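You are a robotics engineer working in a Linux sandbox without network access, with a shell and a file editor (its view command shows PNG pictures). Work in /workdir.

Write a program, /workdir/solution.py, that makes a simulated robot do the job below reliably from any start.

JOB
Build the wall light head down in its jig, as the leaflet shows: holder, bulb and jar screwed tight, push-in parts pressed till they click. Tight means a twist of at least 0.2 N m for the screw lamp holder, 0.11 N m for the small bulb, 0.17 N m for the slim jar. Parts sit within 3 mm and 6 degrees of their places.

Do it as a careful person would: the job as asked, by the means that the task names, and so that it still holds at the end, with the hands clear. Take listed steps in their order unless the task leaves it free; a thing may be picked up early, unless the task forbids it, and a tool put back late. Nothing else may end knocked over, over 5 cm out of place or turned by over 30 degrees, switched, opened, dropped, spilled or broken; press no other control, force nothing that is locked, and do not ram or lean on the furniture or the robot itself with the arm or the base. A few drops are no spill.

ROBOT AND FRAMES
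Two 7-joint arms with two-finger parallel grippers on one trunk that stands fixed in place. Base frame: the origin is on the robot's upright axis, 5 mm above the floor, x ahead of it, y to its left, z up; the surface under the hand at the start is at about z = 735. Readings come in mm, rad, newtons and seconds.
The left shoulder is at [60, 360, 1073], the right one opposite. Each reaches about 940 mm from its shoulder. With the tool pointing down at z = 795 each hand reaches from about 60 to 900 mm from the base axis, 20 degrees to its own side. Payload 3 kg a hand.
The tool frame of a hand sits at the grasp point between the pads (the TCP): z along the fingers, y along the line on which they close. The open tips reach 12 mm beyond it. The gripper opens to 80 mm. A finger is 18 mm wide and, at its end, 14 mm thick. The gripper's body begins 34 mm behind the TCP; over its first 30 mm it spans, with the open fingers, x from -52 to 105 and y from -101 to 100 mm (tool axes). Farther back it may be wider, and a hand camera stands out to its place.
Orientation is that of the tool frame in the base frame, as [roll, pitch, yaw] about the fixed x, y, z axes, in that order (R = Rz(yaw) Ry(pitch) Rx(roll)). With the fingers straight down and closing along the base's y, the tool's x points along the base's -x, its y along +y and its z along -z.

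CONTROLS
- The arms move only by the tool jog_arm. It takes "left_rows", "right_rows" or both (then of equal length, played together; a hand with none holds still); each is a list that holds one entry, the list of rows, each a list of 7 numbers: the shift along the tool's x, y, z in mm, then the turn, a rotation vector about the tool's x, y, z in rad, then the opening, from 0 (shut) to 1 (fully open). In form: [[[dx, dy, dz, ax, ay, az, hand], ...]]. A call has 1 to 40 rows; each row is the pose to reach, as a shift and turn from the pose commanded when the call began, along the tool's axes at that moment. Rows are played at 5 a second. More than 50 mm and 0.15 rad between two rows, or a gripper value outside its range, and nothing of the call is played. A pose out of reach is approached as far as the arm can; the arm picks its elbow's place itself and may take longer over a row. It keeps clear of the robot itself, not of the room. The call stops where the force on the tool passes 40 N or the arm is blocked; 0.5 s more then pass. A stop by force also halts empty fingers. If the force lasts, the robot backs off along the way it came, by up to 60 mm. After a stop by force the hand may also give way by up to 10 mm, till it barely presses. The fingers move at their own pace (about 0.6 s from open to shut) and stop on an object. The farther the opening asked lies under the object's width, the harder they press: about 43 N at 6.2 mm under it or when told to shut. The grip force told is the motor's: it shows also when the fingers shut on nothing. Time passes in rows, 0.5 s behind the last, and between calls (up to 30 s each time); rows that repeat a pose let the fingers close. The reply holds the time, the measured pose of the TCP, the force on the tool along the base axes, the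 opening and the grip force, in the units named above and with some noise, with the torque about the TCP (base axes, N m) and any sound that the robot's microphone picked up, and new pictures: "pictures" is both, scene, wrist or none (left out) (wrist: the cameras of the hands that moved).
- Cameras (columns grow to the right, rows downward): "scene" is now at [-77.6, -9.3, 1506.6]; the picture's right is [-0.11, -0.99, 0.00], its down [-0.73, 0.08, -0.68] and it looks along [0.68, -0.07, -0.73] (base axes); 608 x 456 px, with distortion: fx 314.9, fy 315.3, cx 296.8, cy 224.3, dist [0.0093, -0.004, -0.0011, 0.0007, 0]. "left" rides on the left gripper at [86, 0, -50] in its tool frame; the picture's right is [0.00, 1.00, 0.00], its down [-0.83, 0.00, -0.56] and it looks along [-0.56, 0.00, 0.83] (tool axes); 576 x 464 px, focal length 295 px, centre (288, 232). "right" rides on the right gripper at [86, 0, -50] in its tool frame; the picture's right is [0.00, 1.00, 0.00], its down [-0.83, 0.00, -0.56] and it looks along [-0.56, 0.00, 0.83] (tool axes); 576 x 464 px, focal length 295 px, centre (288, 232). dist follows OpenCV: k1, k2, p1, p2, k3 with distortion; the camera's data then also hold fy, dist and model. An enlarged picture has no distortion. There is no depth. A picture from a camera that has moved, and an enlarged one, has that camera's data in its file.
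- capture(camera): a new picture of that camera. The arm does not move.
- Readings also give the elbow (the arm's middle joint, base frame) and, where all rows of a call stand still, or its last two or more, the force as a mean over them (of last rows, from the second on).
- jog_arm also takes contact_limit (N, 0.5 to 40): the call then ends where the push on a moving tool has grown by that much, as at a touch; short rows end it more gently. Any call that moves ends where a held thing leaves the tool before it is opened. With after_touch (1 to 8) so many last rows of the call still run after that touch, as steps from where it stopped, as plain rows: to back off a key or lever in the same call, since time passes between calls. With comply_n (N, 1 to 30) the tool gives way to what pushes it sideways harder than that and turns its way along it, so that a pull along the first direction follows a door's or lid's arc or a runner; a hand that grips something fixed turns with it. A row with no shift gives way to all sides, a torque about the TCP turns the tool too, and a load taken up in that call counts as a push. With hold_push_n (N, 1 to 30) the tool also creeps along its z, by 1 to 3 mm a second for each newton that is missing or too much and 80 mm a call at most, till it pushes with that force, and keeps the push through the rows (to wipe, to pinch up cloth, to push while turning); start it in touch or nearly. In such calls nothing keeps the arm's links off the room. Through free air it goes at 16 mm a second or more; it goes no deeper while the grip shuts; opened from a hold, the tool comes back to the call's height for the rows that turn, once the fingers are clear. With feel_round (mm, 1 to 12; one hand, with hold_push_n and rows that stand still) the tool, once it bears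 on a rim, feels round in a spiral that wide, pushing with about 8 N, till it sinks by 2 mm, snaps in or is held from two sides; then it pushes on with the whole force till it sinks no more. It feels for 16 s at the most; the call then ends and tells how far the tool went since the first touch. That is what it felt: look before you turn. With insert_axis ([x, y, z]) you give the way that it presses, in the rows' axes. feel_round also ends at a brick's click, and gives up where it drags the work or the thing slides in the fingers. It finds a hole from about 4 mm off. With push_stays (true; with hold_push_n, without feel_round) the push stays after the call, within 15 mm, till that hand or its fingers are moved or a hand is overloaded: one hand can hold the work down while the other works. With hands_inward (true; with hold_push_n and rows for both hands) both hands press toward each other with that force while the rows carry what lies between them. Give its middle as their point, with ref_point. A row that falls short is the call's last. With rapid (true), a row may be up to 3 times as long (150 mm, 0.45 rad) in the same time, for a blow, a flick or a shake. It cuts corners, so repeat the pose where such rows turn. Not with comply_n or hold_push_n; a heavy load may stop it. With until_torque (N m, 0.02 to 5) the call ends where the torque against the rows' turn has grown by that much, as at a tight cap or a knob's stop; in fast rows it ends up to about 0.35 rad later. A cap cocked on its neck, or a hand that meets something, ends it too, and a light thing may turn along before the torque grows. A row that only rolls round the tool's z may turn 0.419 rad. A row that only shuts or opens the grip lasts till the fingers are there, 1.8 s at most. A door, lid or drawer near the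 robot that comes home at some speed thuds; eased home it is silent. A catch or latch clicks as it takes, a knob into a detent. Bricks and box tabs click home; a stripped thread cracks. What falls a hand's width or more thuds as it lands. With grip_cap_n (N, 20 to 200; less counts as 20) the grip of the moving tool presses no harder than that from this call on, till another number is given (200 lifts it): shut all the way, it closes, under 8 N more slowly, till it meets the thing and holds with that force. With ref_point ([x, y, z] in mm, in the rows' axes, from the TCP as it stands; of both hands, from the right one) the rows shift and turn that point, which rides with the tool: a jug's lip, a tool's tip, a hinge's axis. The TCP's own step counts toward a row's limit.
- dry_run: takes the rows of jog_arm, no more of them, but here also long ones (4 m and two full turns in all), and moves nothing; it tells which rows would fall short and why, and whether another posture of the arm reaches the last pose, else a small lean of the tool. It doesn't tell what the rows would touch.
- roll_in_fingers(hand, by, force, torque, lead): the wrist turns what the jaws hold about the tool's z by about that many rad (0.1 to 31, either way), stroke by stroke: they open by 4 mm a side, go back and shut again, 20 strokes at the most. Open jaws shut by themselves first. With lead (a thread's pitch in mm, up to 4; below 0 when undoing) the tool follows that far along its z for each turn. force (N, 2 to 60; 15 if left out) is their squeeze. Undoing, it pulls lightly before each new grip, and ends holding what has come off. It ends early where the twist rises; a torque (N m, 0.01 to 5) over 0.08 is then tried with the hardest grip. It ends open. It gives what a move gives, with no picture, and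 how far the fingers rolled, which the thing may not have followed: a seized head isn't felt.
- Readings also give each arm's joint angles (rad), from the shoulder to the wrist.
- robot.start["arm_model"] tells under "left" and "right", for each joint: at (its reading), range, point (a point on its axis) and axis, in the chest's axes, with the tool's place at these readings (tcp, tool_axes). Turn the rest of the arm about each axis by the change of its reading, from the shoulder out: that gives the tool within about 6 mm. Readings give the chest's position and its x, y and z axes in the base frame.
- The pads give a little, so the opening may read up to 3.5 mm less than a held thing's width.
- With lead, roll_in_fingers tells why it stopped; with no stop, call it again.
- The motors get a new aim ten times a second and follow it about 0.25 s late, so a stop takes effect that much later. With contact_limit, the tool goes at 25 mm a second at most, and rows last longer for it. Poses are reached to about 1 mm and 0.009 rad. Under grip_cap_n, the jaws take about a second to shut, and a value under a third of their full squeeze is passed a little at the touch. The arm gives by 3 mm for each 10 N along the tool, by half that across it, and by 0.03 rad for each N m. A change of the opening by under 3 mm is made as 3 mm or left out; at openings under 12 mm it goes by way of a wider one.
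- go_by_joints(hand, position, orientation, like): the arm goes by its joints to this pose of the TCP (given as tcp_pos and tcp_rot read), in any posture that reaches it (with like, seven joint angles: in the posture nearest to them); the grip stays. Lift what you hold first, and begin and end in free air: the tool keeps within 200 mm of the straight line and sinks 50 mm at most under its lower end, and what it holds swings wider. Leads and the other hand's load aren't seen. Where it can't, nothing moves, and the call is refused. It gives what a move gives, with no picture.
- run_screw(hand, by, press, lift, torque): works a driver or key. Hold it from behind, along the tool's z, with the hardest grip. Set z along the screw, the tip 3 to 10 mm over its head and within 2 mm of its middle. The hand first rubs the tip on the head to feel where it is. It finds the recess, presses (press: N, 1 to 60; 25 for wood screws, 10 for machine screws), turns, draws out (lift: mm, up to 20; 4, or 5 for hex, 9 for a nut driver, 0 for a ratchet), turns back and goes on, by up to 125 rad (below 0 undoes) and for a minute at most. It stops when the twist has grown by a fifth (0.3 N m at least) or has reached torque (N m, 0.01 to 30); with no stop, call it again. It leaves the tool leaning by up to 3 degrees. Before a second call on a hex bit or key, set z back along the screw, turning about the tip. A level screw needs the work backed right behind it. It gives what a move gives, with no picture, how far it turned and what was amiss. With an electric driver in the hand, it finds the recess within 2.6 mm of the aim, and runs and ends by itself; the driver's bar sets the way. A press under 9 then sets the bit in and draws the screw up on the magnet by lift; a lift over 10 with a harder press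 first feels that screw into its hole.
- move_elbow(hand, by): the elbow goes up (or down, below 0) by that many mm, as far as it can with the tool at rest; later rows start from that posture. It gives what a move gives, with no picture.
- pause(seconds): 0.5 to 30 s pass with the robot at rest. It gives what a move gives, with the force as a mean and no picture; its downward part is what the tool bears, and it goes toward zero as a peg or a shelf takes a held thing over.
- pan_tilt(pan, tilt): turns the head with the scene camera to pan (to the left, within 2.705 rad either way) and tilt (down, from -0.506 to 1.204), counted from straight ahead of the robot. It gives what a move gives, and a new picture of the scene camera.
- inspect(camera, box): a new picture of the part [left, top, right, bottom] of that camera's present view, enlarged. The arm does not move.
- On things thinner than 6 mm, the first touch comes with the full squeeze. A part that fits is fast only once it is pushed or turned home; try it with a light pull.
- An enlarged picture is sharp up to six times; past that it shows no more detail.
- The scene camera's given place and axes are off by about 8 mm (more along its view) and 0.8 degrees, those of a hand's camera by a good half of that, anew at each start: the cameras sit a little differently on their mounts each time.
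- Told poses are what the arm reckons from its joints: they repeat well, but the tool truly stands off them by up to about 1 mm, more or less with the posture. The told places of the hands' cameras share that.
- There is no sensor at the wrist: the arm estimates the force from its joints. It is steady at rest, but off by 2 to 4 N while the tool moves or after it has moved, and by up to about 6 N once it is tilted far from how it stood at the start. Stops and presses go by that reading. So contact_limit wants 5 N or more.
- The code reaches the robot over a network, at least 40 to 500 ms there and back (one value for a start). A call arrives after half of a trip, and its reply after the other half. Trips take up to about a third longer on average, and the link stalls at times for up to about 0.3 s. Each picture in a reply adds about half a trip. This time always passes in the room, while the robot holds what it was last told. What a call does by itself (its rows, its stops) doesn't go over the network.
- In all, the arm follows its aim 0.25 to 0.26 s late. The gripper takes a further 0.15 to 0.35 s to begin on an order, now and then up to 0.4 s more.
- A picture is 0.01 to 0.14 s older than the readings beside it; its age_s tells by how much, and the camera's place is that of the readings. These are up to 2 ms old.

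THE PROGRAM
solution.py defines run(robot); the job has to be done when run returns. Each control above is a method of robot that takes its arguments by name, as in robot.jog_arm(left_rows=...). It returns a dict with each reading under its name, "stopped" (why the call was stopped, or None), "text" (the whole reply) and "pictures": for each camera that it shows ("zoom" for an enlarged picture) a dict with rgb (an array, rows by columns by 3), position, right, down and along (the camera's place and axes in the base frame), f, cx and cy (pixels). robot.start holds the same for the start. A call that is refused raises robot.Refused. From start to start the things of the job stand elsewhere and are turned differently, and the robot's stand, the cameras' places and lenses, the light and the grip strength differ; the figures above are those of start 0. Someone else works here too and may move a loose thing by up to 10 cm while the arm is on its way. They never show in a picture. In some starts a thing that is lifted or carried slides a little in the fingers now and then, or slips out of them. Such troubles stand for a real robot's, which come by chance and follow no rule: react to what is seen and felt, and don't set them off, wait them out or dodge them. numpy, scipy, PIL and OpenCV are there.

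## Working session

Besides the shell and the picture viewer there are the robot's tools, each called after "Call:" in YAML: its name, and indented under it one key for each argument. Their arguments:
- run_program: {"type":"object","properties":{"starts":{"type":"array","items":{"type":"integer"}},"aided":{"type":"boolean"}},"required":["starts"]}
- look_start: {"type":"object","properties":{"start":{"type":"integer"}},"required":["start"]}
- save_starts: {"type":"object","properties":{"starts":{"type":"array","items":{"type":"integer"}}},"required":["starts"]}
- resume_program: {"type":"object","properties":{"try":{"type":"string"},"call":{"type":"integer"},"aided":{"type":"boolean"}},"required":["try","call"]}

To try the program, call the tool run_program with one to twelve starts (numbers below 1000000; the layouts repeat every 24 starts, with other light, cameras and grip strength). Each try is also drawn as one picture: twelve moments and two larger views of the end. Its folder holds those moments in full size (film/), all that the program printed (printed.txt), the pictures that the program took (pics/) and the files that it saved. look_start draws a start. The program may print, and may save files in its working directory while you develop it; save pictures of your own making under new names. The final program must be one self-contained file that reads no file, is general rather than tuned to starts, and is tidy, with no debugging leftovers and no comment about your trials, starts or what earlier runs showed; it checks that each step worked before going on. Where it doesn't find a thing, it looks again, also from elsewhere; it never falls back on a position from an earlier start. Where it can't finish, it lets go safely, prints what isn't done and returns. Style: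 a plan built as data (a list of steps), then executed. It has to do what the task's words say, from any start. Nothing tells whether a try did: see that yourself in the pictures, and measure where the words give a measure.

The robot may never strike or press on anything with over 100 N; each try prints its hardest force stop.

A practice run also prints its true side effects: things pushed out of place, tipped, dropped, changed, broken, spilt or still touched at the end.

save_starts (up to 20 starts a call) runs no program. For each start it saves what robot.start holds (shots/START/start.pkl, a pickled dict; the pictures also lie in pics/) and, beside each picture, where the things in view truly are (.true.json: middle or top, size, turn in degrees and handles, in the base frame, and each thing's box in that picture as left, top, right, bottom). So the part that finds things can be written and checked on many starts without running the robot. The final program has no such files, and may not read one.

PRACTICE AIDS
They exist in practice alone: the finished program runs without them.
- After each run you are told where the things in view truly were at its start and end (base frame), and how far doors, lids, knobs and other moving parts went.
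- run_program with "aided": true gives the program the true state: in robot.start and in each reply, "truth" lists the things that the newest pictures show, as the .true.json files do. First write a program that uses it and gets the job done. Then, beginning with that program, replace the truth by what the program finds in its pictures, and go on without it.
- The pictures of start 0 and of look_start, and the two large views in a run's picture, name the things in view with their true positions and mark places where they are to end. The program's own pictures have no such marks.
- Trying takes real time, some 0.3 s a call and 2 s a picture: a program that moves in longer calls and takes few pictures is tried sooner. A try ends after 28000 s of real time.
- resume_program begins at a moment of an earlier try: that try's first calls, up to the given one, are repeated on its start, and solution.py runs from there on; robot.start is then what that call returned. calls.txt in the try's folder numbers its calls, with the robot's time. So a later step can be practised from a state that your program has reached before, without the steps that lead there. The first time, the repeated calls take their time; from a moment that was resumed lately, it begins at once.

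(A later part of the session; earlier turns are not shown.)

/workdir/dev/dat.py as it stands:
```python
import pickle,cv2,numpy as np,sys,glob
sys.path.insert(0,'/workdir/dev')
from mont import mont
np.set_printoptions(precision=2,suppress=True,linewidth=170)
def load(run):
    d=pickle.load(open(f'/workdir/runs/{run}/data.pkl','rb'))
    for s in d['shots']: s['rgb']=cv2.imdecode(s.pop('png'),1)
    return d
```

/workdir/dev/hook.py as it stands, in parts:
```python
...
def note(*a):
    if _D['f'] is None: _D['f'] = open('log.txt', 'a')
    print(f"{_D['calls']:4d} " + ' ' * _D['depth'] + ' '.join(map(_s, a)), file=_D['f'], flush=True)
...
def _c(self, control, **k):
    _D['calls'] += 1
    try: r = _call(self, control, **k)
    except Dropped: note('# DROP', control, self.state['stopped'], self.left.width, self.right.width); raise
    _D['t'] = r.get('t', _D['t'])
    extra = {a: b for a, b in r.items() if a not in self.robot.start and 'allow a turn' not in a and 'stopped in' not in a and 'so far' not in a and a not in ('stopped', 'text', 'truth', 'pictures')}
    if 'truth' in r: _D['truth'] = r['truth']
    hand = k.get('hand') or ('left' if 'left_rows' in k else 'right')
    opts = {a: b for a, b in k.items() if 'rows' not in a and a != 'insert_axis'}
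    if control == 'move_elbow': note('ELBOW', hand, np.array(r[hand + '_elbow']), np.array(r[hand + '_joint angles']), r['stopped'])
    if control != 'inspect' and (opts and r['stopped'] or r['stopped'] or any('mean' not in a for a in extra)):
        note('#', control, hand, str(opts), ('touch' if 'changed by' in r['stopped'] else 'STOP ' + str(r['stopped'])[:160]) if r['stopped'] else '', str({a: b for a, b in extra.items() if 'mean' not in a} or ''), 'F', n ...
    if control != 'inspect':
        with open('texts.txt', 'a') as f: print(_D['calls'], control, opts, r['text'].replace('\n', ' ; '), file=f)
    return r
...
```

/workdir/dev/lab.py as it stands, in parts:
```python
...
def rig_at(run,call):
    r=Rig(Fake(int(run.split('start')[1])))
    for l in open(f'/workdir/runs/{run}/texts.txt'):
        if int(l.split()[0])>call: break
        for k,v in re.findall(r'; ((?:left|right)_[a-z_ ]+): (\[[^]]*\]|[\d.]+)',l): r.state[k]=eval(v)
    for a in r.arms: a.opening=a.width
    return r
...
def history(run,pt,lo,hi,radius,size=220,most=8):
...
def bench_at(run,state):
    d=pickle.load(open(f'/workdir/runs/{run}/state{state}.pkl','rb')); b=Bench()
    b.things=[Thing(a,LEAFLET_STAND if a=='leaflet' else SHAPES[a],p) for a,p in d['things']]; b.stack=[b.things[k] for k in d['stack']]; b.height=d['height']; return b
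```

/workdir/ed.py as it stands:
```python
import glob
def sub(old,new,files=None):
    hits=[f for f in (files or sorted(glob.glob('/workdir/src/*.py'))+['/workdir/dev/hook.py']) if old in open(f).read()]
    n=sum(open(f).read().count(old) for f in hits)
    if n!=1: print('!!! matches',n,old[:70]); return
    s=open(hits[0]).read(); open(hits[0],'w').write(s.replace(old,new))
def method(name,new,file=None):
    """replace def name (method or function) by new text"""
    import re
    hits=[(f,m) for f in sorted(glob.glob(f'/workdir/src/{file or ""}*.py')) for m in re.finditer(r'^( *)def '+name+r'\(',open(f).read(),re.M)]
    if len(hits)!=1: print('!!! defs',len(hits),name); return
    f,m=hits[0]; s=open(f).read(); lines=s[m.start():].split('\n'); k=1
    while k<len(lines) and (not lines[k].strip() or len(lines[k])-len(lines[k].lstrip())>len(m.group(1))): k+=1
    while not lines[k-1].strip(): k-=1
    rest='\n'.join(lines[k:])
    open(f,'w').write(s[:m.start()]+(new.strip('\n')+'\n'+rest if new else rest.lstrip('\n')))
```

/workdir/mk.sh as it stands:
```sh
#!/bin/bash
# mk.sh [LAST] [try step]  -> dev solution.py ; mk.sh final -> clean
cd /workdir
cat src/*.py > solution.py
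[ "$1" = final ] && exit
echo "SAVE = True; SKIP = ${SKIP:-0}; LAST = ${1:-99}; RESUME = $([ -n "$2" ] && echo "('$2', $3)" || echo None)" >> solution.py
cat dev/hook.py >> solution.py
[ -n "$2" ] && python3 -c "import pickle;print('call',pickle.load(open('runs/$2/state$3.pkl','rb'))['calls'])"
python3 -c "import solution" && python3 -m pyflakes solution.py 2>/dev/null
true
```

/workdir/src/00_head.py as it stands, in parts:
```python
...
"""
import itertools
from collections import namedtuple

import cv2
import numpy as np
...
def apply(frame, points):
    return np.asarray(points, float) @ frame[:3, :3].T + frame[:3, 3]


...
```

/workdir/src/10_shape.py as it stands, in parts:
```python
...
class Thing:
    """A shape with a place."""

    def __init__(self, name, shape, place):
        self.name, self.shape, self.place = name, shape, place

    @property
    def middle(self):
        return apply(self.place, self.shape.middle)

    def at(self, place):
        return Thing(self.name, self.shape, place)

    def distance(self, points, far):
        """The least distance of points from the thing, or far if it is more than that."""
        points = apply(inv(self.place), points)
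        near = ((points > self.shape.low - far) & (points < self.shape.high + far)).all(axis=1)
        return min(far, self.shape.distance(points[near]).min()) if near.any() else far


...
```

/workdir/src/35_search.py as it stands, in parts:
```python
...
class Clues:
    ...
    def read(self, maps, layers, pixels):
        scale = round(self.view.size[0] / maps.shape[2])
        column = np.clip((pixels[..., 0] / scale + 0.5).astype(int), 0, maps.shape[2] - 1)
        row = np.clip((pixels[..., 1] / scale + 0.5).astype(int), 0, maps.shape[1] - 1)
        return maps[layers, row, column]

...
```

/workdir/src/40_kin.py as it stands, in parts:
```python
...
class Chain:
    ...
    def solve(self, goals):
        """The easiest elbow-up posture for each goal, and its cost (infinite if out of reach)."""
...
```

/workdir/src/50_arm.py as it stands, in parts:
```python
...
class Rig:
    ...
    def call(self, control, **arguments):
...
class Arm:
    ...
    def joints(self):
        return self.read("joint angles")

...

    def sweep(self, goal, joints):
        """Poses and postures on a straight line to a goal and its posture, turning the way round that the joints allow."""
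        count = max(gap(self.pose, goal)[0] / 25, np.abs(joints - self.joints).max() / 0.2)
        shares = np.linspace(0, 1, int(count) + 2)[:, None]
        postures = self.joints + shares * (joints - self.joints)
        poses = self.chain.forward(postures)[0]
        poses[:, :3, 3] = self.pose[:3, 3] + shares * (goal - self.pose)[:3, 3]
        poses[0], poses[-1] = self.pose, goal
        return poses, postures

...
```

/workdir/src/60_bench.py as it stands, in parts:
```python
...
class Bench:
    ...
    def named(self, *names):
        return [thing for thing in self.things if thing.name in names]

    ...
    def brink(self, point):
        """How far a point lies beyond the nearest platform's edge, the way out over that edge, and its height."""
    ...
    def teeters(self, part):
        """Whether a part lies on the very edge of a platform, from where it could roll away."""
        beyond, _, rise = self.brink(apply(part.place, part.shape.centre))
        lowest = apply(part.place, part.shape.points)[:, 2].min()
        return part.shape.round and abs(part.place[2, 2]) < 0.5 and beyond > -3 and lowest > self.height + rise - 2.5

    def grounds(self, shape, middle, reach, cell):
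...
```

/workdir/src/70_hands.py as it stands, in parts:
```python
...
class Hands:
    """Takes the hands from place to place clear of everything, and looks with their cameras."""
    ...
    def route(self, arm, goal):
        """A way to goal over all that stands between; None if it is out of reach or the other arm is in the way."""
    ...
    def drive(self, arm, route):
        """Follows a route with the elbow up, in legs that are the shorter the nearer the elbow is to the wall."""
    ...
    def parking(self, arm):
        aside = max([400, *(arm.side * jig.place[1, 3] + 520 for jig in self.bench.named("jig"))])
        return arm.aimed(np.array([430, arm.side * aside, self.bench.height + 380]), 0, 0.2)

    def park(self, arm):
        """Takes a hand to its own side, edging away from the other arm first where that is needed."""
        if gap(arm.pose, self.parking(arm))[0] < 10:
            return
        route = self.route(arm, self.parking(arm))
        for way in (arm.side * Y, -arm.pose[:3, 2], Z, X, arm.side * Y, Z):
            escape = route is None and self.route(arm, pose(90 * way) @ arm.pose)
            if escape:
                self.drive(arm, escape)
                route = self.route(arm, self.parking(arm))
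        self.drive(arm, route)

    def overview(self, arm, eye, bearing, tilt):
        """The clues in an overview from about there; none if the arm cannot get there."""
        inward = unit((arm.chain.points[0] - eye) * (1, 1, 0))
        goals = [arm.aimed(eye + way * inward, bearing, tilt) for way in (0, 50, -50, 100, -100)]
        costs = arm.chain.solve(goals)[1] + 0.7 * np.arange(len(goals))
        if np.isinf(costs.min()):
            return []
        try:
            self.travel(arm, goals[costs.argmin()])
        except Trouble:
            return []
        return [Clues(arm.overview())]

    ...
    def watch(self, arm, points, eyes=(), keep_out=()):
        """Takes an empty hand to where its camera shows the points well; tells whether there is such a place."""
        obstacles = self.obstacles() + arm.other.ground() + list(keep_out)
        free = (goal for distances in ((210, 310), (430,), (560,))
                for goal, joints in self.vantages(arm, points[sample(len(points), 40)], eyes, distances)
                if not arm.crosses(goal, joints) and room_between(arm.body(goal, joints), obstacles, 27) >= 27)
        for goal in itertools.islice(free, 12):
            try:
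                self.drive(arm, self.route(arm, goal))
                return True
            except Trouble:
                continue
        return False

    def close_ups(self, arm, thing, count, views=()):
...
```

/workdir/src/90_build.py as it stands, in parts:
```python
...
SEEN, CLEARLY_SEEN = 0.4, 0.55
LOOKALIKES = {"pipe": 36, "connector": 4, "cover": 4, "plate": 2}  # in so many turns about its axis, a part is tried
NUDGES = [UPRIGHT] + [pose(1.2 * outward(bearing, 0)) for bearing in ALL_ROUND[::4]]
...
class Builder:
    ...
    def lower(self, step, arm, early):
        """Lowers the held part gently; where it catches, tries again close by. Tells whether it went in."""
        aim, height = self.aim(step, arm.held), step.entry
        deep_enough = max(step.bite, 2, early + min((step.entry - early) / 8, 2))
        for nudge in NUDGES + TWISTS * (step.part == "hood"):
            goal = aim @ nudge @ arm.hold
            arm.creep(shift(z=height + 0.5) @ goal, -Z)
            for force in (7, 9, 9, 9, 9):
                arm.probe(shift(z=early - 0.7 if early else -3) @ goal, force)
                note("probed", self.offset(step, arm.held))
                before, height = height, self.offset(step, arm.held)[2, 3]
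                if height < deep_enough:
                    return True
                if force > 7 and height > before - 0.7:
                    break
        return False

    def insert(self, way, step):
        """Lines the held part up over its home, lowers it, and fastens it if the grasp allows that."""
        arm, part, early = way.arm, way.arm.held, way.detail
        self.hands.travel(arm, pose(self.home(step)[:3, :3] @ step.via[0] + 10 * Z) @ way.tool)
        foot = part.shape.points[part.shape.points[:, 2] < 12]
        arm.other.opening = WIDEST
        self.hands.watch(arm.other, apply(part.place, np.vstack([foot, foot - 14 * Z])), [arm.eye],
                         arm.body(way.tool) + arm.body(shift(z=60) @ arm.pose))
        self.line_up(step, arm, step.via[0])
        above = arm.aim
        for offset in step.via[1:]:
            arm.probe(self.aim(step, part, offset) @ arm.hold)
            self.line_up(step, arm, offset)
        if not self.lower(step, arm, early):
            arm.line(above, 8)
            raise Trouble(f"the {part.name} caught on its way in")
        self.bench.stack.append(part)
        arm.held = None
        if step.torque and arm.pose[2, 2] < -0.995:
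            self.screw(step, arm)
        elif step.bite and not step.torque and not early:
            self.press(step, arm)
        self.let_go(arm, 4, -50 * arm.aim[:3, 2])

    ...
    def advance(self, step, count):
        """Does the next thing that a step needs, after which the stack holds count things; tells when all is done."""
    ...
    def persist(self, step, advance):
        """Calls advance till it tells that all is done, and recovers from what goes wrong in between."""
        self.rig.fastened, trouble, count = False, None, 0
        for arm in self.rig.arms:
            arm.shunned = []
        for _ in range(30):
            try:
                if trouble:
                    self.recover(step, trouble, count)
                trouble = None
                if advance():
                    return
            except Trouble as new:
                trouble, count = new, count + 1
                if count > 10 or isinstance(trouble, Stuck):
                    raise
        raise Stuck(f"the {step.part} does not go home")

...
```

```bash
cd /workdir && ./tr 024_start55; grep -n "bulb" runs/024_start55/log.txt | cut -c1-170 | head -30
```

```text
start55 8conn probe x25, insert:connector caught on its way in, press_home | 9conn lay_down, probe x2, press_home | 12plat probe x8 | 13pin press_home | 14bulb locate:bulb was not found | 16coll press_home
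19: 128  find bulb 0.36 <477.6 481.9 753.5|-19.0 -87.3 -102.2>
47: 128  is_safe bulb bulb
48: 128  make_safe bulb
49: 128   locate bulb <function Builder.make_safe.<locals>.<lambda> at 0x7f1fb683bba0>
50: 128    study bulb
54: 143     m001 bulb 3 share 0.76 moved [ 1.2 -2.   1.1] 0.7deg truth err [-0.1  0.4 -0.1] tilt 89.9/90
55: 143   is_safe bulb bulb
911:1152 ===== step 14 bulb t=1760 cpu=355
912:1152 carry_out bulb
913:1152  advance bulb 16
914:1152   locate bulb <function Builder.advance.<locals>.<lambda> at 0x7f1fa7135bc0>
915:1152    study bulb
921:1167     m099 bulb 3 share 0.08 moved [2.8 0.5 1.3] 154.2deg truth err [ -79.3 -287.2   10.2] tilt 77.3/93
922:1167    look_round bulb bulb
927:1203     find bulb 0.05 <624.7 424.3 798.7|-0.3 -5.4 -0.1>
929:1317    find bulb 0.10 <707.8 432.6 741.3|-48.2 -43.7 -139.7>
931:1317    find bulb 0.08 <712.8 430.2 738.0|-17.7 -43.7 -122.2>
937:1433    find bulb 0.14 <675.2 469.0 757.1|68.7 25.8 20.3>
939:1433    find bulb 0.15 <677.2 476.4 759.7|54.1 -59.0 -48.2>
940:1433    TROUBLE locate the bulb was not found
941:1433 SKIPPED the bulb was not found
```

```bash
cd /workdir && python3 - <<'E'
exec(open('/workdir/dev/lab.py').read())
rn='024_start55'
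b=bench_at(rn,0)
p=b.named('bulb')[0]; print(p.place.round(2), b.brink(apply(p.place,p.shape.centre)), b.brink(apply(p.place,(0,0,42))),b.brink(apply(p.place,(0,0,10))), b.named('left board')[0].place.round(2), b.height)
im=history(rn,[449,486,755],100,1160,90,size=230,most=16)
cv2.imwrite('/tmp/h.png',np.vstack([im[:,:im.shape[1]//2],im[:,im.shape[1]//2:]]))
E
grep -n "=====" runs/024_start55/log.txt | cut -c1-60
```

```text
[[  0.     0.22  -0.98 478.66]
 [ -0.     0.98   0.22 479.66]
 [  1.    -0.     0.   754.88]
 [  0.     0.     0.     1.  ]] (np.float64(-4.462071738166287), array([0., 1., 0.]), 9.0) (np.float64(-3.1700323568960584), array([0., 1., 0.]), 9.0) (np.float64(-10.176395390052392), array([0., 1., 0.]), 9.0) [[ -0.     1.    -0.   660.15]
 [ -1.    -0.    -0.   416.82]
 [ -0.     0.     1.   739.4 ]
 [  0.     0.     0.     1.  ]] 730.1222436368046
58: 143 ===== step 0 hood t=157 cpu=168
92: 189 ===== step 1 disc t=220 cpu=178
132: 240 ===== step 2 spacer t=308 cpu=203
168: 288 ===== step 3 disc t=376 cpu=207
203: 335 ===== step 4 lid t=435 cpu=210
243: 387 ===== step 5 holder t=505 cpu=217
299: 460 ===== step 6 sleeve t=780 cpu=228
337: 511 ===== step 7 pipe t=845 cpu=236
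377: 564 ===== step 8 connector t=918 cpu=248
566: 759 ===== step 9 connector t=1166 cpu=273
685: 885 ===== step 10 cover t=1365 cpu=305
728: 939 ===== step 11 grommet t=1448 cpu=318
771: 990 ===== step 12 plate t=1515 cpu=324
839:1057 ===== step 13 pin t=1603 cpu=334
911:1152 ===== step 14 bulb t=1760 cpu=355
942:1433 ===== step 15 jar t=2042 cpu=441
1006:1513 ===== step 16 collar t=2216 cpu=453
```

View /tmp/h.png

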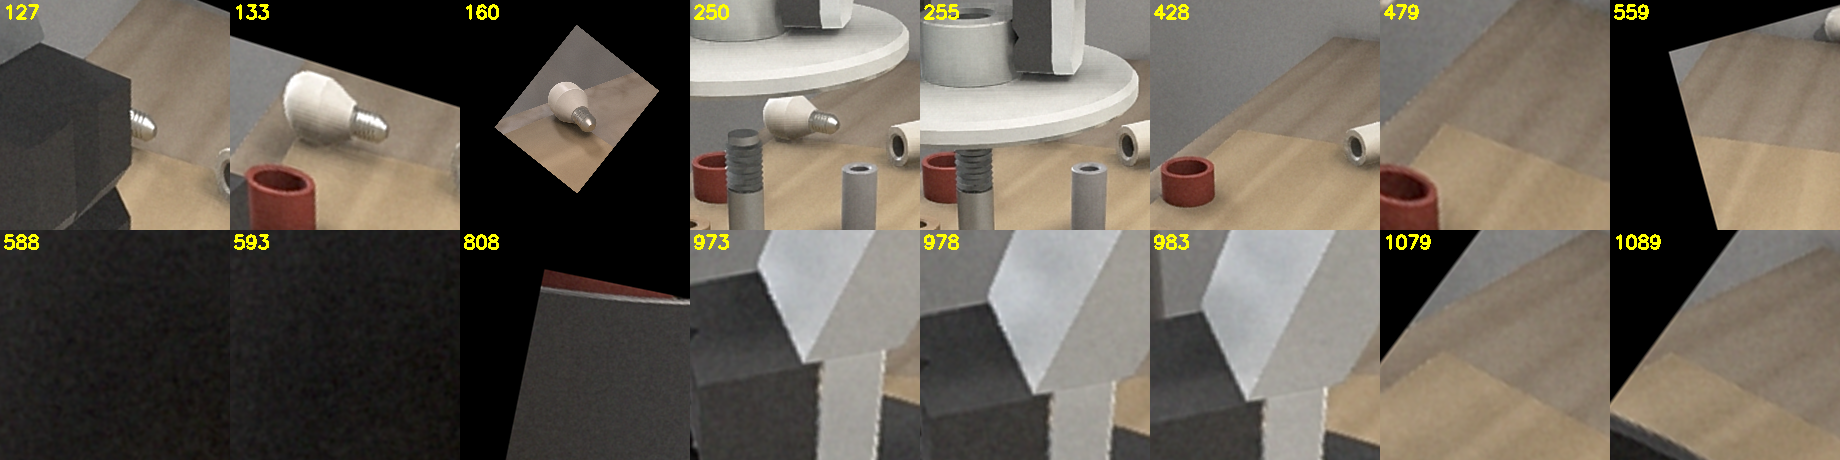

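```bash
cd /workdir && python3 - <<'E'
exec(open('/workdir/dev/lab.py').read())
seen={}
for f in sorted(glob.glob('runs/0[12]*/state0.pkl')):
    rn=f.split('/')[1]; n=int(rn.split('start')[1])
    if not os.path.exists(f'runs/{rn}/state10.pkl'): continue
    try: b=bench_at(rn,0)
    except Exception as e: continue
    t=open(f'runs/{rn}/log.txt').read()
    for p in b.things:
        if p.shape.round and abs(p.place[2,2])<0.5:
            be,_,rise=b.brink(apply(p.place,p.shape.centre)); low=apply(p.place,p.shape.points)[:,2].min()-b.height
            m=re.findall(r'm\d+ '+p.name+r' 3 share (\S+) moved (\[.*?\])',t)
            if -25<be<5: print(n%24,rn,p.name,f'{be:.1f} low {low:.1f}',m[:2])
E
```

```text
14 015_start14 bulb -19.2 low 8.8 [('0.78', '[-0.1 -1.2  0.6]')]
14 015_start14 grommet -1.0 low 8.6 [('0.19', '[ 2.8 -1.6 -0.1]')]
15 015_start15 grommet -17.4 low 9.1 [('0.68', '[ 2.2 -1.   0.6]'), ('0.73', '[-1.3 -1.5  0.1]')]
16 015_start16 holder -16.1 low 8.1 [('0.87', '[ 1.1 -0.9  0.3]'), ('0.92', '[ 0.   0.2 -0.7]')]
18 015_start18 bulb -19.6 low 9.2 [('0.75', '[ 1.8 -7.7  0.3]'), ('0.78', '[ 0.3  0.7 -0.3]')]
18 015_start18 holder -12.7 low 9.4 [('0.91', '[-2.6 -0.3 -0.5]'), ('0.90', '[ 0.1 -0.3 -0.6]')]
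18 015_start18 grommet -18.2 low 9.0 [('0.69', '[ 1.6 -0.4 -0.2]'), ('0.73', '[0.8 0.4 0.4]')]
18 015_start18 jar -11.7 low 9.4 [('0.24', '[-2.1 -4.8 -0.2]'), ('0.65', '[0.8 0.5 0.7]')]
19 015_start19 jar -21.3 low 10.6 [('0.60', '[-0.9  1.4 -1.8]'), ('0.57', '[-0.7 -0.8  0.5]')]
20 015_start20 holder -17.8 low 8.9 [('0.89', '[-1.8  0.5 -0.3]'), ('0.89', '[ 0.2 -0.3 -0.1]')]
20 015_start20 pin -7.9 low 8.7 [('0.80', '[ 0.8  1.1 -0.1]'), ('0.81', '[0.6 1.3 0.9]')]
20 015_start20 jar -4.2 low 8.4 [('0.62', '[-0.6  1.  -1.2]'), ('0.60', '[-0.5  0.2 -0.2]')]
4 019_start28 bulb -17.9 low 9.0 [('0.82', '[ 0.1 -0.9 -0.3]'), ('0.81', '[ 0.1 -0.2 -0.6]')]
4 019_start28 pin -6.6 low 8.9 [('0.78', '[ 1.2 -0.3 -0.7]'), ('0.87', '[ 0.2 -0.3 -0. ]')]
8 019_start32 bulb -18.3 low 8.8 [('0.76', '[-0.1  0.4 -0.1]'), ('0.76', '[ 0.1 -0.3 -0.1]')]
8 019_start32 holder -4.4 low 8.3 [('0.86', '[ 0.6 -0.8  0.3]'), ('0.85', '[-0.3  0.1 -0.5]')]
8 019_start32 jar -19.8 low 8.2 [('0.59', '[ 0.9  0.5 -0.8]'), ('0.59', '[-0.3  0.1 -0.2]')]
11 019_start35 bulb -5.7 low 8.8 [('0.79', '[ 1.8  2.2 -0.1]'), ('0.79', '[-0.1  0.2 -0.3]')]
11 019_start35 grommet -18.8 low 8.4 [('0.64', '[-0.3 -1.6  0.3]'), ('0.70', '[-0.3  0.   0.5]')]
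11 019_start35 pin -8.6 low 8.7 [('0.89', '[ 0.2 -0.2 -0.5]'), ('0.88', '[-1.   0.   0.3]')]
14 019_start38 bulb -19.4 low 8.6 [('0.82', '[ 0.3 -0.8  0.1]'), ('0.79', '[ 0.5  0.1 -0.5]')]
14 019_start38 grommet -1.2 low 8.8 []
17 019_start41 bulb -12.8 low 8.4 [('0.82', '[0.  0.1 0.5]'), ('0.82', '[-0.1  0.2 -0.7]')]
17 019_start41 holder -3.6 low 8.3 [('0.88', '[ 1.9 -2.8  0.8]'), ('0.90', '[0.1 0.9 0.3]')]
17 019_start41 pin -12.8 low 8.6 []
23 019_start47 holder -6.7 low 9.0 [('0.84', '[ 0.4 -0.4 -0.5]'), ('0.89', '[-0.  -0.1 -0.1]')]
23 019_start47 grommet -12.5 low 8.8 [('0.69', '[ 0.2  0.5 -0.3]'), ('0.73', '[-0.5 -0.1  0.9]')]
0 020_start48 bulb -10.7 low 9.1 [('0.80', '[ 0.5 -1.2 -0.2]'), ('0.84', '[-0.5 -0.4 -0.2]')]
0 020_start48 holder -9.4 low 9.6 [('0.88', '[ 1.  -0.7 -0.6]'), ('0.89', '[ 0.1 -0.4 -0.3]')]
0 020_start48 pin -10.7 low 8.6 [('0.84', '[1.3 0.6 0.3]'), ('0.87', '[ 0.4  0.2 -0.7]')]
2 020_start50 grommet -12.1 low 8.7 [('0.69', '[ 2.7 -0.5  1.1]'), ('0.62', '[-1.3  0.7  1.4]')]
2 020_start50 jar -7.9 low 4.9 [('0.63', '[ 5.8 -6.2  2.1]'), ('0.54', '[-1.2  0.6 -0.2]')]
5 020_start53 grommet -11.9 low 9.2 [('0.63', '[ 1.   0.9 -0.5]'), ('0.68', '[ 1.9 -0.3 -0.3]')]
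5 020_start53 pin -16.7 low 9.3 [('0.80', '[ 0.9  0.5 -0.7]'), ('0.84', '[ 0.4 -0.1 -0.5]')]
10 020_start58 jar 1.4 low 3.2 [('0.64', '[-1.5  2.9  0.9]'), ('0.58', '[-0.9 -0.4 -0.2]')]
14 020_start62 bulb -19.4 low 8.6 [('0.77', '[ 5.4 -5.3  0.8]'), ('0.80', '[ 0.6 -0.3 -0.5]')]
21 020_start69 bulb -6.8 low 8.7 [('0.75', '[ 0.3 -0.9  0.1]'), ('0.85', '[-0.  -0.5  0.4]')]
21 020_start69 holder -11.3 low 9.0 [('0.80', '[ 0.  -0.4 -0.1]'), ('0.84', '[-0.1 -0.6  0.3]')]
4 021_start52 bulb -17.9 low 9.1 [('0.12', '[ 1.2 -1.9  0.8]'), ('0.81', '[-0.3 -0.   0.1]')]
4 021_start52 pin -6.3 low 9.0 [('0.79', '[0.5 2.2 0.6]'), ('0.91', '[-0.1  0.7 -1.3]')]
8 021_start56 bulb -17.6 low 8.8 [('0.78', '[ 4.3 -3.2  1.3]'), ('0.74', '[ 0.   0.2 -0.1]')]
8 021_start56 holder -4.3 low 8.7 [('0.87', '[ 0.8 -0.8  0.3]'), ('0.89', '[-0.4 -0.  -0.3]')]
8 021_start56 jar -19.3 low 7.0 [('0.59', '[3.  1.3 0.3]'), ('0.65', '[ 1.   0.3 -0.7]')]
11 021_start59 bulb -6.0 low 9.2 [('0.81', '[6.9 3.8 0. ]'), ('0.73', '[ 0.2  0.3 -0.5]')]
11 021_start59 grommet -18.6 low 8.3 []
11 021_start59 pin -8.5 low 9.4 [('0.86', '[ 0.8  0.7 -0.8]'), ('0.85', '[-1.1 -0.5  0.3]')]
13 021_start61 bulb -4.8 low 8.6 [('0.82', '[ 0.3 -0.4  0.4]'), ('0.78', '[-0.1  0.2  0.3]')]
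13 021_start61 holder -17.3 low 9.0 [('0.91', '[ 0.3 -0.4  0.2]'), ('0.90', '[-0.9  0.1 -0.3]')]
13 021_start61 jar -10.6 low 9.6 [('0.46', '[-6.3  1.5 -1.5]'), ('0.59', '[ 0.1  0.6 -0.3]')]
16 021_start64 holder -16.2 low 8.9 [('0.90', '[ 0.7 -0.8 -0. ]'), ('0.87', '[-0.5  0.1 -1.2]')]
17 021_start65 bulb -13.0 low 9.1 [('0.79', '[ 0.5 -0.7 -0.4]'), ('0.74', '[ 0.2  0.2 -0.3]')]
17 021_start65 holder -3.6 low 9.0 [('0.83', '[ 2.3 -2.6 -0.3]'), ('0.87', '[-0.3 -0.1 -0.3]')]
17 021_start65 pin -12.7 low 8.9 [('0.84', '[0.4 0.5 0.1]'), ('0.83', '[ 0.3 -0.  -0.6]')]
23 021_start71 holder -6.2 low 9.4 [('0.90', '[ 0.6 -0.8  0.4]'), ('0.90', '[-0.4  0.1 -0.6]')]
23 021_start71 grommet -12.3 low 8.7 [('0.68', '[ 0.8 -0.2  0.7]'), ('0.71', '[-0.5  0.   0.6]')]
2 021_start74 grommet -12.1 low 8.6 [('0.64', '[ 0.4 -0.1 -1. ]'), ('0.74', '[-0.7  0.8  0.4]')]
2 021_start74 jar -7.6 low 5.4 [('0.34', '[ 0.4 -6.3  2.8]'), ('0.64', '[ 0.4  0.5 -0. ]')]
6 024_start54 holder -13.0 low 9.8 [('0.85', '[-1.5  1.2 -1.4]'), ('0.85', '[-0.2  0.1  0.5]')]
6 024_start54 jar -21.7 low 8.4 [('0.55', '[-0.   0.6 -0.5]'), ('0.61', '[-0.2  0.1  1.3]')]
7 024_start55 bulb -4.5 low 9.2 [('0.76', '[ 1.2 -2.   1.1]'), ('0.08', '[2.8 0.5 1.3]')]
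7 024_start55 holder -20.6 low 8.4 [('0.81', '[ 0.7 -1.2  0.7]'), ('0.88', '[-1.3 -0.2 -0.7]')]
9 024_start57 holder -5.2 low 9.6 [('0.87', '[ 3.9 -0.8 -0.9]'), ('0.90', '[ 0.6 -1.   0.5]')]
12 024_start60 holder -21.9 low 9.2 [('0.90', '[ 2.8 -2.2 -0.3]'), ('0.85', '[-0.8  0.3  0.2]')]
15 024_start63 grommet -17.2 low 8.8 [('0.70', '[-0.1  3.1 -0. ]'), ('0.74', '[ 1.7 -4.5  0.9]')]
18 024_start66 bulb -19.5 low 8.7 [('0.80', '[ 3.2 -5.   0.6]'), ('0.79', '[ 0.  -0.4 -0.8]')]
18 024_start66 holder -12.6 low 8.6 [('0.85', '[ 0.7 -1.2  0.5]'), ('0.89', '[-0.3 -0.5  0.1]')]
18 024_start66 grommet -18.1 low 8.8 [('0.68', '[ 0.9 -1.6  0.8]'), ('0.73', '[-0.2 -0.9 -0.9]')]
18 024_start66 jar -11.8 low 9.5 [('0.30', '[-5.4 -4.7 -0.6]'), ('0.63', '[-0.1  0.6  0.6]')]
22 024_start70 jar -18.5 low 8.6 [('0.68', '[-5.1  5.3 -0.5]'), ('0.62', '[-0.3  1.1 -0.2]')]
```

```bash
cd /workdir && python3 - <<'E'
from ed import *
sub('''        return part.shape.round and abs(part.place[2, 2]) < 0.5 and beyond > -3 and lowest > self.height + rise - 2.5
''','''        return (part.shape.round and abs(part.place[2, 2]) < 0.5 and beyond > -min(part.shape.radius / 4, 8)
                and lowest > self.height + rise - 2.5)
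''')
sub('"pipe": 36,','"pipe": 45,')
sub('''                if height < deep_enough:
                    return True
''','''                if height < deep_enough:
                    return height > -2.2 or self.rig.fastened
''')
sub('''        """Lowers the held part gently; where it catches, tries again close by. Tells whether it went in."""''','''        """Lowers the held part gently; where it catches, tries again close by. Tells whether it met its seat."""''')
sub('''f"the {part.name} caught on its way in"''','''f"the {part.name} did not find its seat"''')
E
awk '/===== step 14/,/===== step 16/' runs/024_start60/log.txt | grep -vE " res |watch|grip " | cut -c1-230 | head -70
```

```text
1120 ===== step 14 bulb t=1555 cpu=392
1120 carry_out bulb
1120  advance bulb 16
1120   locate bulb <function Builder.advance.<locals>.<lambda> at 0x7f562ea0dbc0>
1120    study bulb
1124      ELBOW left [ 293.   359.1 1300.9] [ 2.8 -0.6 -2.1  1.9 -0.7  1.   1.2] None
1126      ELBOW left [ 227.   368.1 1353.1] [ 2.8 -0.3 -2.5  2.3 -0.   0.8 -0.3] None
1126      # move_elbow left {'hand': 'left', 'by': 100}  {'left hand out of reach, approached as far as the arm can': 'row 1'} F [ 0.5 -1.  -0.8] w 80.00
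1130      ELBOW left [ 263.   393.  1326.9] [ 2.8 -0.4 -2.8  2.3  0.4  1.1 -0.9] None
1130      # move_elbow left {'hand': 'left', 'by': 100}  {'left hand out of reach, approached as far as the arm can': 'row 1'} F [ 0.8  1.2 -1. ] w 80.00
1133      ELBOW left [ 343.  387. 1233.] [ 2.8 -0.9 -2.4  1.7 -0.7  1.6 -1.1] None
1133      # move_elbow left {'hand': 'left', 'by': 100}  {'left hand out of reach, approached as far as the arm can': 'row 1'} F [ 3.2  0.  -0.2] w 80.00
1137      ELBOW left [ 362.1  387.9 1195.2] [ 2.8 -1.  -2.3  1.5 -0.7  1.7 -1.2] None
1137      # move_elbow left {'hand': 'left', 'by': 100}  {'left hand out of reach, approached as far as the arm can': 'row 1'} F [ 2.3  2.1 -0.9] w 80.00
1139      ELBOW left [ 266.1  394.1 1325. ] [ 2.7 -0.5 -2.4  2.3 -0.9  0.7 -0.2] None
1139      # move_elbow left {'hand': 'left', 'by': 100}  {'left hand out of reach, approached as far as the arm can': 'row 1'} F [ 1.7  0.3 -0.1] w 80.00
1141      ELBOW left [ 284.9  356.2 1310. ] [ 2.9 -0.6 -2.2  2.4 -1.3  1.3  1.1] None
1141      # move_elbow left {'hand': 'left', 'by': 100}  {'left hand out of reach, approached as far as the arm can': 'row 1'} F [ 0.5  0.1 -0.7] w 80.00
1143     m094 bulb 3 share 0.82 moved [ 0.6 -3.7  0.7] 0.3deg truth err [ 0.4 -0.3  0. ] tilt 90.1/90
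1143   pick -> (4.85 left <541.9 166.0 770.8|14.9 1.5 5.8> (G(w13.4 t-90 z7) 27.40 <0.0 0.0 0.0|0.0 0.0 0.0>))
1143   pick_up (4.85 left <541.9 166.0 770.8|14.9 1.5 5.8> (G(w13.4 t-90 z7) 27.40 <0.0 0.0 0.0|0.0 0.0 0.0>)) bulb
1143    take left bulb G(w13.4 t-90 z7) 27.40 <0.0 0.0 0.0|0.0 0.0 0.0>
1145     ELBOW left [ 314.   358.9 1277.9] [ 2.9 -0.7 -2.1  2.2 -1.1  1.5  1.2] None
1145     # move_elbow left {'hand': 'left', 'by': 100}  {'left hand out of reach, approached as far as the arm can': 'row 1'} F [0.4 2.  0.6] w 80.00
1147     ELBOW left [ 262.8  360.  1329.1] [ 2.8 -0.5 -2.3  2.4 -1.3  0.9  0.2] None
1147     # move_elbow left {'hand': 'left', 'by': 100}  {'left hand out of reach, approached as far as the arm can': 'row 1'} F [0.2 0.3 0. ] w 44.90
1149     ELBOW left [ 287.3  364.1 1307.8] [ 2.9 -0.6 -2.3  2.2 -1.2  0.9 -1.2] None
1149     # move_elbow left {'hand': 'left', 'by': 100}  {'left hand out of reach, approached as far as the arm can': 'row 1'} F [-0.5  1.   0.2] w 44.90
1151     m095 bulb 1 share 0.82 moved [ 0.6 -0.8 -0.2] 0.2deg truth err [ 1.  -1.  -0.2] tilt 89.8/90
1153     probe -> 0.46
1155  advance bulb 16
1155   hand_over -> (1.25 left <618.4 -240.0 847.8|-44.6 -0.0 89.8> G(w31.2 t-0 z46))
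1155   pass_on (1.25 left <618.4 -240.0 847.8|-44.6 -0.0 89.8> G(w31.2 t-0 z46))
1157    ELBOW left [ 303.2  386.1 1290.1] [ 2.8 -0.7 -2.3  2.1 -0.9  0.9 -1.9] None
1157    # move_elbow left {'hand': 'left', 'by': 100}  {'left hand out of reach, approached as far as the arm can': 'row 1'} F [ 1.8  0.  -0.7] w 12.40
1159    ELBOW left [ 304.   375.  1289.1] [ 2.8 -0.7 -2.3  2.1 -1.5  0.5 -0.8] None
1159    # move_elbow left {'hand': 'left', 'by': 100}  {'left hand out of reach, approached as far as the arm can': 'row 1'} F [ 0.4 -0.8  0.2] w 12.40
1161    ELBOW left [ 377.8  369.  1144.9] [ 2.9 -1.3 -1.8  1.7 -1.5  0.8 -0.8] None
1161    # move_elbow left {'hand': 'left', 'by': 100}  {'left hand out of reach, approached as far as the arm can': 'row 1'} F [-0.8 -0.1  0.5] w 12.40
1162    # jog_arm left {}  {'left hand out of reach, approached as far as the arm can': 'row 1 (row 1: joint 1 at its end (1 is at the shoulder); short by 9.0 mm and 0.07 rad)'} F [-0.5 -1.1  0.7] w 12.40
1162    TROUBLE pass_on the left hand fell short: None
1162  advance bulb 16
1162   hand_over -> (1.54 left <618.4 -240.0 847.8|-39.2 -21.4 118.5> G(w31.2 t-0 z46))
1162   pass_on (1.54 left <618.4 -240.0 847.8|-39.2 -21.4 118.5> G(w31.2 t-0 z46))
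1164    ELBOW left [ 386.   369.1 1091. ] [ 2.9 -1.5 -1.6  1.6 -1.6  1.  -0.8] None
1164    # move_elbow left {'hand': 'left', 'by': 100}  {'left hand out of reach, approached as far as the arm can': 'row 1'} F [-0.7 -1.3  0.7] w 12.40
1165    # jog_arm left {}  {'left hand out of reach, approached as far as the arm can': 'row 9 (row 9: joint 1, 2 at its end (1 is at the shoulder); short by 8.0 mm and 0.017 rad)'} F [-1.7  0.5  1.2] w 12.40
1166    ELBOW left [ 383.9  368.9 1034.9] [ 2.9 -1.7 -1.6  1.6 -2.4  0.5 -0.3] None
1166    # move_elbow left {'hand': 'left', 'by': 100}  {'left hand out of reach, approached as far as the arm can': 'row 1'} F [-0.5  1.8  1. ] w 12.40
1167    # jog_arm left {}  {'left hand out of reach, approached as far as the arm can': 'row 1 (row 1: joint 1, 2 at its end (1 is at the shoulder); short by 20.0 mm and 0.035 rad)'} F [-0.7  0.5 -1.2] w 12.40
1167    TROUBLE pass_on the left hand fell short: None
1167  advance bulb 16
1167   hand_over -> (1.54 left <618.4 240.0 917.8|-46.2 22.4 115.2> G(w31.2 t-0 z46))
1167   pass_on (1.54 left <618.4 240.0 917.8|-46.2 22.4 115.2> G(w31.2 t-0 z46))
1169    ELBOW left [ 384.   368.9 1034.2] [ 2.9 -1.7 -1.6  1.6 -2.4  0.4 -0.3] None
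1169    # move_elbow left {'hand': 'left', 'by': 100}  {'left hand out of reach, approached as far as the arm can': 'row 1'} F [-1.1  0.5 -0.5] w 12.40
1171    ELBOW left [ 308.1  449.8 1264.9] [ 2.5 -0.9 -1.8  2.2 -2.4  0.9  0.4] None
1173    ELBOW left [ 234.9  376.9 1348. ] [ 2.7 -0.4 -2.2  2.2 -1.3  0.4 -0.3] None
1173    # move_elbow left {'hand': 'left', 'by': 100}  {'left hand out of reach, approached as far as the arm can': 'row 1'} F [ 0.   0.4 -0.2] w 12.40
1175    ELBOW left [ 263.  406. 1324.] [ 2.7 -0.5 -2.5  1.9  0.3  1.1 -1.5] None
1175    # move_elbow left {'hand': 'left', 'by': 100}  {'left hand out of reach, approached as far as the arm can': 'row 1'} F [ 0.5  0.6 -0.8] w 12.20
1180    m096 bulb 2 share 0.70 moved [ 0.2 -0.7 -1. ] 0.5deg truth err [ 0.   1.  -0.2] tilt 52.1/52
1180    take right bulb G(w31.2 t-0 z46) 43.20
1183     m097 bulb 3 share 0.77 moved [-0.5 -0.1 -0.1] 0.2deg truth err [-0.5  0.8 -0.4] tilt 52.1/52
1186     probe -> 0.89
1187    let_go left 8 [20.4 42.2 37.5]
1189  advance bulb 16
1189   insert (0.03 right <708.9 -39.6 958.8|-0.6 -0.2 -101.5> 0.00) bulb
1193     ELBOW left [ 277.9  456.9 1296.1] [ 2.5 -0.6 -2.5  1.7  0.4  1.4 -1.6] None
1193     # move_elbow left {'hand': 'left', 'by': 100}  {'left hand out of reach, approached as far as the arm can': 'row 1'} F [-0.1 -0.1 -0.7] w 21.20
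```

```bash
cd /workdir && cat src/40_kin.py; python3 - <<'E'
import re,glob
for f in sorted(glob.glob('/workdir/runs/02[014]*/texts.txt')+glob.glob('/workdir/runs/01[59]*/texts.txt')):
    out=[]
    for h in ('left','right'):
        J=[(int(l.split()[0]),eval(m[1])) for l in open(f) for m in [re.search(h+r'_joint angles: (\[[^]]*\])',l)] if m]
        bad=[(c,j) for c,j in J if abs(j[0])>1.7]
        out.append(f'{h[0]} max {max(abs(j[0]) for c,j in J):.1f} n{len(bad)}'+(f' {bad[0][0]}-{bad[-1][0]}' if bad else ''))
    if 'n0' not in out[0] or 'n0' not in out[1]: print(f.split('/')[3],*out)
E
```

```text
# ---------------------------------------------------------------- the arm's joints

class Chain:
    """Forward and inverse kinematics of one arm, for many postures at once."""

    def __init__(self, model, chest):
        self.home = np.array(model["at"])
        self.low, self.high = np.array(model["range"]).T
        self.points = apply(chest, model["point"])
        self.axes = unit(model["axis"]) @ chest[:3, :3].T
        tool_axes = Rotation.from_matrix(np.array(model["tool_axes"]).T).as_matrix()
        self.tool = chest @ pose(model["tcp"], tool_axes)
        self.skew = np.array([np.cross(np.eye(3), axis) for axis in self.axes])
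        self.easy = (self.low + self.high) / 2
        self.easy[[1, 3, 5]] = 0.2, 1.9, 1.1

    def forward(self, joints):
        """Tool poses, joint points and joint axes for rows of joint angles."""
        change = np.atleast_2d(joints) - self.home
        count = len(change)
        sin, cos = np.sin(change)[..., None, None], np.cos(change)[..., None, None]
        turns = np.eye(3) + sin * self.skew + (1 - cos) * (self.skew @ self.skew)
        links = np.diff(np.vstack([self.points, self.tool[:3, 3]]), axis=0)
        frame, place = np.eye(3)[None], np.tile(self.points[0], (count, 1))
        points, axes = np.empty((2, count, 7, 3))
        for k in range(7):
            points[:, k], axes[:, k] = place, frame @ self.axes[k]
            frame = frame @ turns[:, k]
            place = place + frame @ links[k]
        tools = np.tile(np.eye(4), (count, 1, 1))
        tools[:, :3, :3], tools[:, :3, 3] = frame @ self.tool[:3, :3], place
        return tools, points, axes

    def track(self, goals, joints, rounds=24):
        """Joint angles that reach the goals from the given ones, and what each posture costs."""
        goals = np.asarray(goals).reshape(-1, 4, 4)
        joints = np.array(np.broadcast_to(joints, (len(goals), 7)))
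        for k in range(rounds + 1):
            tools, points, axes = self.forward(joints)
            miss = np.hstack([(goals[:, :3, 3] - tools[:, :3, 3]) / 400,
                              rotvec(goals[:, :3, :3] @ tools[:, :3, :3].swapaxes(1, 2))])
            if k == rounds:
                break
            lever = np.cross(axes, tools[:, None, :3, 3] - points) / 400
            jacobian = np.concatenate([lever, axes], axis=2).swapaxes(1, 2)
            wish = np.maximum(self.low + 0.45 - joints, 0) - np.maximum(joints - self.high + 0.45, 0)
            wish[:, 2] -= 0.25 * joints[:, 2]
            wish *= 0.8 * (k < rounds - 3)
            rest = miss[..., None] - jacobian @ wish[..., None]
            gram = jacobian @ jacobian.swapaxes(1, 2) + 0.002 * np.eye(6)
            step = wish + (jacobian.swapaxes(1, 2) @ np.linalg.solve(gram, rest))[..., 0]
            step /= np.maximum(np.abs(step).max(axis=1, keepdims=True) / 0.5, 1)
            joints = np.clip(joints + step, self.low, self.high)
        room = np.minimum(joints - self.low, self.high - joints)
        cost = (12 * (np.maximum(0.45 - room, 0) ** 2).sum(axis=1)
                + (joints - self.easy) ** 2 @ [0.03, 0.05, 0.5, 0.05, 0.08, 0.05, 0.02]
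                + 8 * np.maximum(0.85 - joints[:, 3], 0) ** 2
                + 8 * np.maximum(0.35 - joints[:, 5], 0) ** 2)
        return joints, np.where(np.linalg.norm(miss, axis=1) < 0.003, cost, np.inf)

    def solve(self, goals):
        """The easiest elbow-up posture for each goal, and its cost (infinite if out of reach)."""
        goals = np.asarray(goals).reshape(-1, 4, 4)
        reach = goals[:, :3, 3] - 200 * goals[:, :3, 2] - self.points[0]
        seeds = np.tile(self.easy, (2, len(goals), 1))
        seeds[..., 0] = np.arctan2(reach[:, 1], reach[:, 0]) * np.sign(self.axes[0, 2])
        seeds[..., 6] += [[-1.4], [1.4]]
        joints, cost = self.track(np.concatenate([goals, goals]), seeds.reshape(-1, 7))
        best = cost.reshape(2, -1).argmin(axis=0) * len(goals) + np.arange(len(goals))
        return joints[best], cost[best]
015_start16 l max 1.3 n0 r max 2.6 n19 82-654
015_start18 l max 2.5 n162 884-1229 r max 1.2 n0
020_start50 l max 1.4 n0 r max 2.9 n102 243-469
021_start64 l max 1.7 n9 1096-1108 r max 1.8 n1 599-599
021_start65 l max 2.9 n133 388-647 r max 0.9 n0
021_start71 l max 1.7 n1 1091-1091 r max 1.3 n0
024_start54 l max 1.1 n0 r max 2.7 n18 1026-1054
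024_start60 l max 2.9 n372 1015-1614 r max 1.3 n0
```

```bash
cd /workdir && python3 - <<'E'
exec(open('/workdir/dev/lab.py').read())
for rn,c in (('024_start60',1120),('020_start50',400),('021_start65',500)):
    r=rig_at(rn,c); b=bench_at(rn,0); H=Hands(r,b)
    for a in r.arms:
        P=H.parking(a); q=a.chain.solve(P)[0][0]; print(rn,a.name,a.joints,q.round(2))
E
python3 - <<'E'
import re,glob
for rn,h in (('024_start60','left'),('020_start50','right'),('021_start65','left'),('021_start64','left')):
    J=[(int(l.split()[0]),eval(m[1])) for l in open(f'/workdir/runs/{rn}/texts.txt') for m in [re.search(h+r'_joint angles: (\[[^]]*\])',l)] if m]
    k=[i for i,(c,j) in enumerate(J) if abs(j[0])>1.7][0]
    print(rn,[(c,*[round(x,1) for x in j[:3]]) for c,j in J[k-5:k+5]])
E
```

```text
024_start60 left [ 2.63 -1.08 -1.73  1.84 -1.15  1.3   1.46] [-0.23 -0.13 -0.01  2.24 -0.05  1.22 -0.22]
024_start60 right [ 0.11  0.91 -0.07  1.03  1.15  1.79  1.07] [-0.39 -0.06 -0.01  2.15 -0.08  1.23 -0.36]
020_start50 left [ 0.48  0.44  0.26  1.79 -0.13  0.93 -0.66] [-0.12 -0.17 -0.01  2.26 -0.03  1.25 -0.12]
020_start50 right [ 1.61 -0.01 -2.1   2.06 -0.11  1.26 -0.45] [-0.48  0.01 -0.01  2.06 -0.1   1.26 -0.45]
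021_start65 left [-2.36 -0.18  1.78  2.04  0.07  1.23 -0.62] [-0.51  0.05 -0.01  2.04 -0.11  1.23 -0.48]
021_start65 right [ 0.12  0.46  0.06  1.83  0.26  0.37 -2.38] [-0.09 -0.17  0.    2.27 -0.02  1.23 -0.08]
024_start60 [(1007, 1.6, 0.4, -2.0), (1008, 1.6, 0.4, -2.0), (1009, 1.6, 0.4, -2.0), (1010, 1.6, 0.4, -2.0), (1012, 1.6, 0.4, -2.0), (1015, 2.1, 0.2, -2.3), (1016, 2.3, -0.3, -2.2), (1017, 2.5, -0.7, -2.2), (1018, 2.9, -0.5, -2.7), (1019, 2.7, -0.9, -2.2)]
020_start50 [(236, 1.2, -0.2, -1.6), (237, 1.2, -0.2, -1.6), (238, 1.2, -0.2, -1.6), (240, 1.2, -0.2, -1.6), (241, 1.2, -0.2, -1.6), (243, 2.1, -0.9, -1.8), (248, 2.1, -0.9, -1.8), (253, 2.1, -0.9, -1.8), (254, 2.1, -0.9, -1.8), (255, 2.1, -0.9, -1.8)]
021_start65 [(382, 0.1, 1.0, 0.9), (383, 0.1, 1.0, 0.9), (384, 0.1, 1.0, 0.9), (385, -0.1, 0.9, 1.0), (387, -0.1, 0.9, 0.9), (388, -2.5, -0.1, 1.9), (390, -2.5, -0.1, 1.9), (392, -2.6, -1.1, 2.2), (397, -2.6, -1.1, 2.2), (402, -2.6, -1.1, 2.2)]
021_start64 [(1083, 0.8, 0.2, 0.0), (1087, 0.8, 0.2, 0.0), (1089, 0.5, 0.4, -0.3), (1092, 0.6, 0.6, -0.1), (1095, 1.3, 0.5, -0.1), (1096, 1.7, 0.5, 0.1), (1099, 1.7, 0.5, 0.1), (1100, 1.7, 0.5, 0.1), (1102, 1.7, 0.5, 0.1), (1103, 1.7, 0.5, 0.1)]
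```

```bash
cd /workdir && python3 - <<'E'
from ed import *
sub('''import itertools
from collections import namedtuple
''','''import itertools
from collections import namedtuple
from contextlib import suppress
''')
sub('''    def sweep(self, goal, joints):''','''    def untwist(self):
        """Turns the upper arm back if it has rolled far about itself; the empty hand needs free air for that."""
        if self.twist > 0.9 and not self.held:
            with suppress(Trouble):
                self.rig.call("go_by_joints", hand=self.name, position=self.read("tcp_pos").tolist(),
                              orientation=self.read("tcp_rot").tolist(), like=self.chain.solve(self.pose)[0][0].tolist())

    def sweep(self, goal, joints):''')
sub('''    @property
    def width(self):''','''    @property
    def twist(self):
        return abs(self.joints[2])

    @property
    def width(self):''')
sub('''                route = self.route(arm, self.parking(arm))
        self.drive(arm, route)
''','''                route = self.route(arm, self.parking(arm))
        self.drive(arm, route)
        arm.untwist()
''')
sub('''                trouble = None
                if advance():''','''                trouble = None
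                self.hands.ease_arms()
                if advance():''')
sub('''    def overview(self, arm, eye, bearing, tilt):''','''    def ease_arms(self):
        for arm in self.rig.arms:
            if arm.twist > 1.5 and not arm.held:
                with suppress(Trouble):
                    self.park(arm)

    def overview(self, arm, eye, bearing, tilt):''')
sub('''            try:
                self.drive(arm, self.route(arm, goal))
                return True
            except Trouble:
                continue
''','''            with suppress(Trouble):
                self.drive(arm, self.route(arm, goal))
                return True
''')
sub("if control == 'move_elbow': note('ELBOW',","if control in ('move_elbow', 'go_by_joints'): note('ELBOW' if 'elb' in control else 'UNTWIST',")
E
sed -n '120,200p' dev/hook.py; SKIP=1 ./mk.sh 15
```

```text
    if not RESUME:
        _look(self); _pk.dump([(t.name, t.place) for t in self.bench.things], open('found.pkl', 'wb')); note('mounts', *[a.mount.place for a in self.rig.arms]); return
    d = _D['resume']; self.rig.state.update(_D['now'])
    self.bench.things = [Thing(n, LEAFLET_STAND if n == 'leaflet' else SHAPES[n], p) for n, p in d['things']]
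    self.bench.stack = [self.bench.things[k] for k in d['stack']]; self.bench.height = d['height']
    for a, m, o in zip(self.rig.arms, d['mounts'], d['openings']): a.mount.place, a.opening, a.aim = m, o, a.pose
Builder.look_about = _la
_tu = Builder.tidy_up
Builder.tidy_up = lambda self: RESUME or _tu(self)
class _Proxy:
    def __init__(s, r, start): s._r, s.start = r, start
    def __getattr__(s, n): return getattr(s._r, n)
_run = run
def run(robot):
    global RESUME
    _D['start'] = robot.start
    if robot.start['t'] > 5:
        import glob; best = 9
        for f in glob.glob('/workdir/runs/*/state*.pkl'):
            try: n = _pk.load(open(f, 'rb'))['calls'] if f.split('/')[-2].endswith(_os.getcwd().split('_')[-1]) else 0; dt = abs(float(_re.search(rf'^{n} ([\d.]+)', open(_os.path.dirname(f) + '/calls.txt').read(), _re.M)[1]) - robot.start['t'])
            except Exception: continue
            if dt < best: best, RESUME = dt, (f.split('/')[-2], int(f.split('state')[-1][:-4]))
    if RESUME:
        d = _D['resume'] = _pk.load(open(f'/workdir/runs/{RESUME[0]}/state{RESUME[1]}.pkl', 'rb'))
        _D.update(first=RESUME[1], now=robot.start, start=d['start'], calls=d['calls']); robot = _Proxy(robot, d['start'])
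    try: _run(robot)
    except Exception as e: note('CRASH'); print(_tb.format_exc(), file=_D['f'], flush=True); print('CRASH', repr(e)[:100])
    print('step', _D['step'], 't', round(_D['t']), 'cpu', round(_tm.process_time()), 'MB', __import__('resource').getrusage(0).ru_maxrss // 1000)
```

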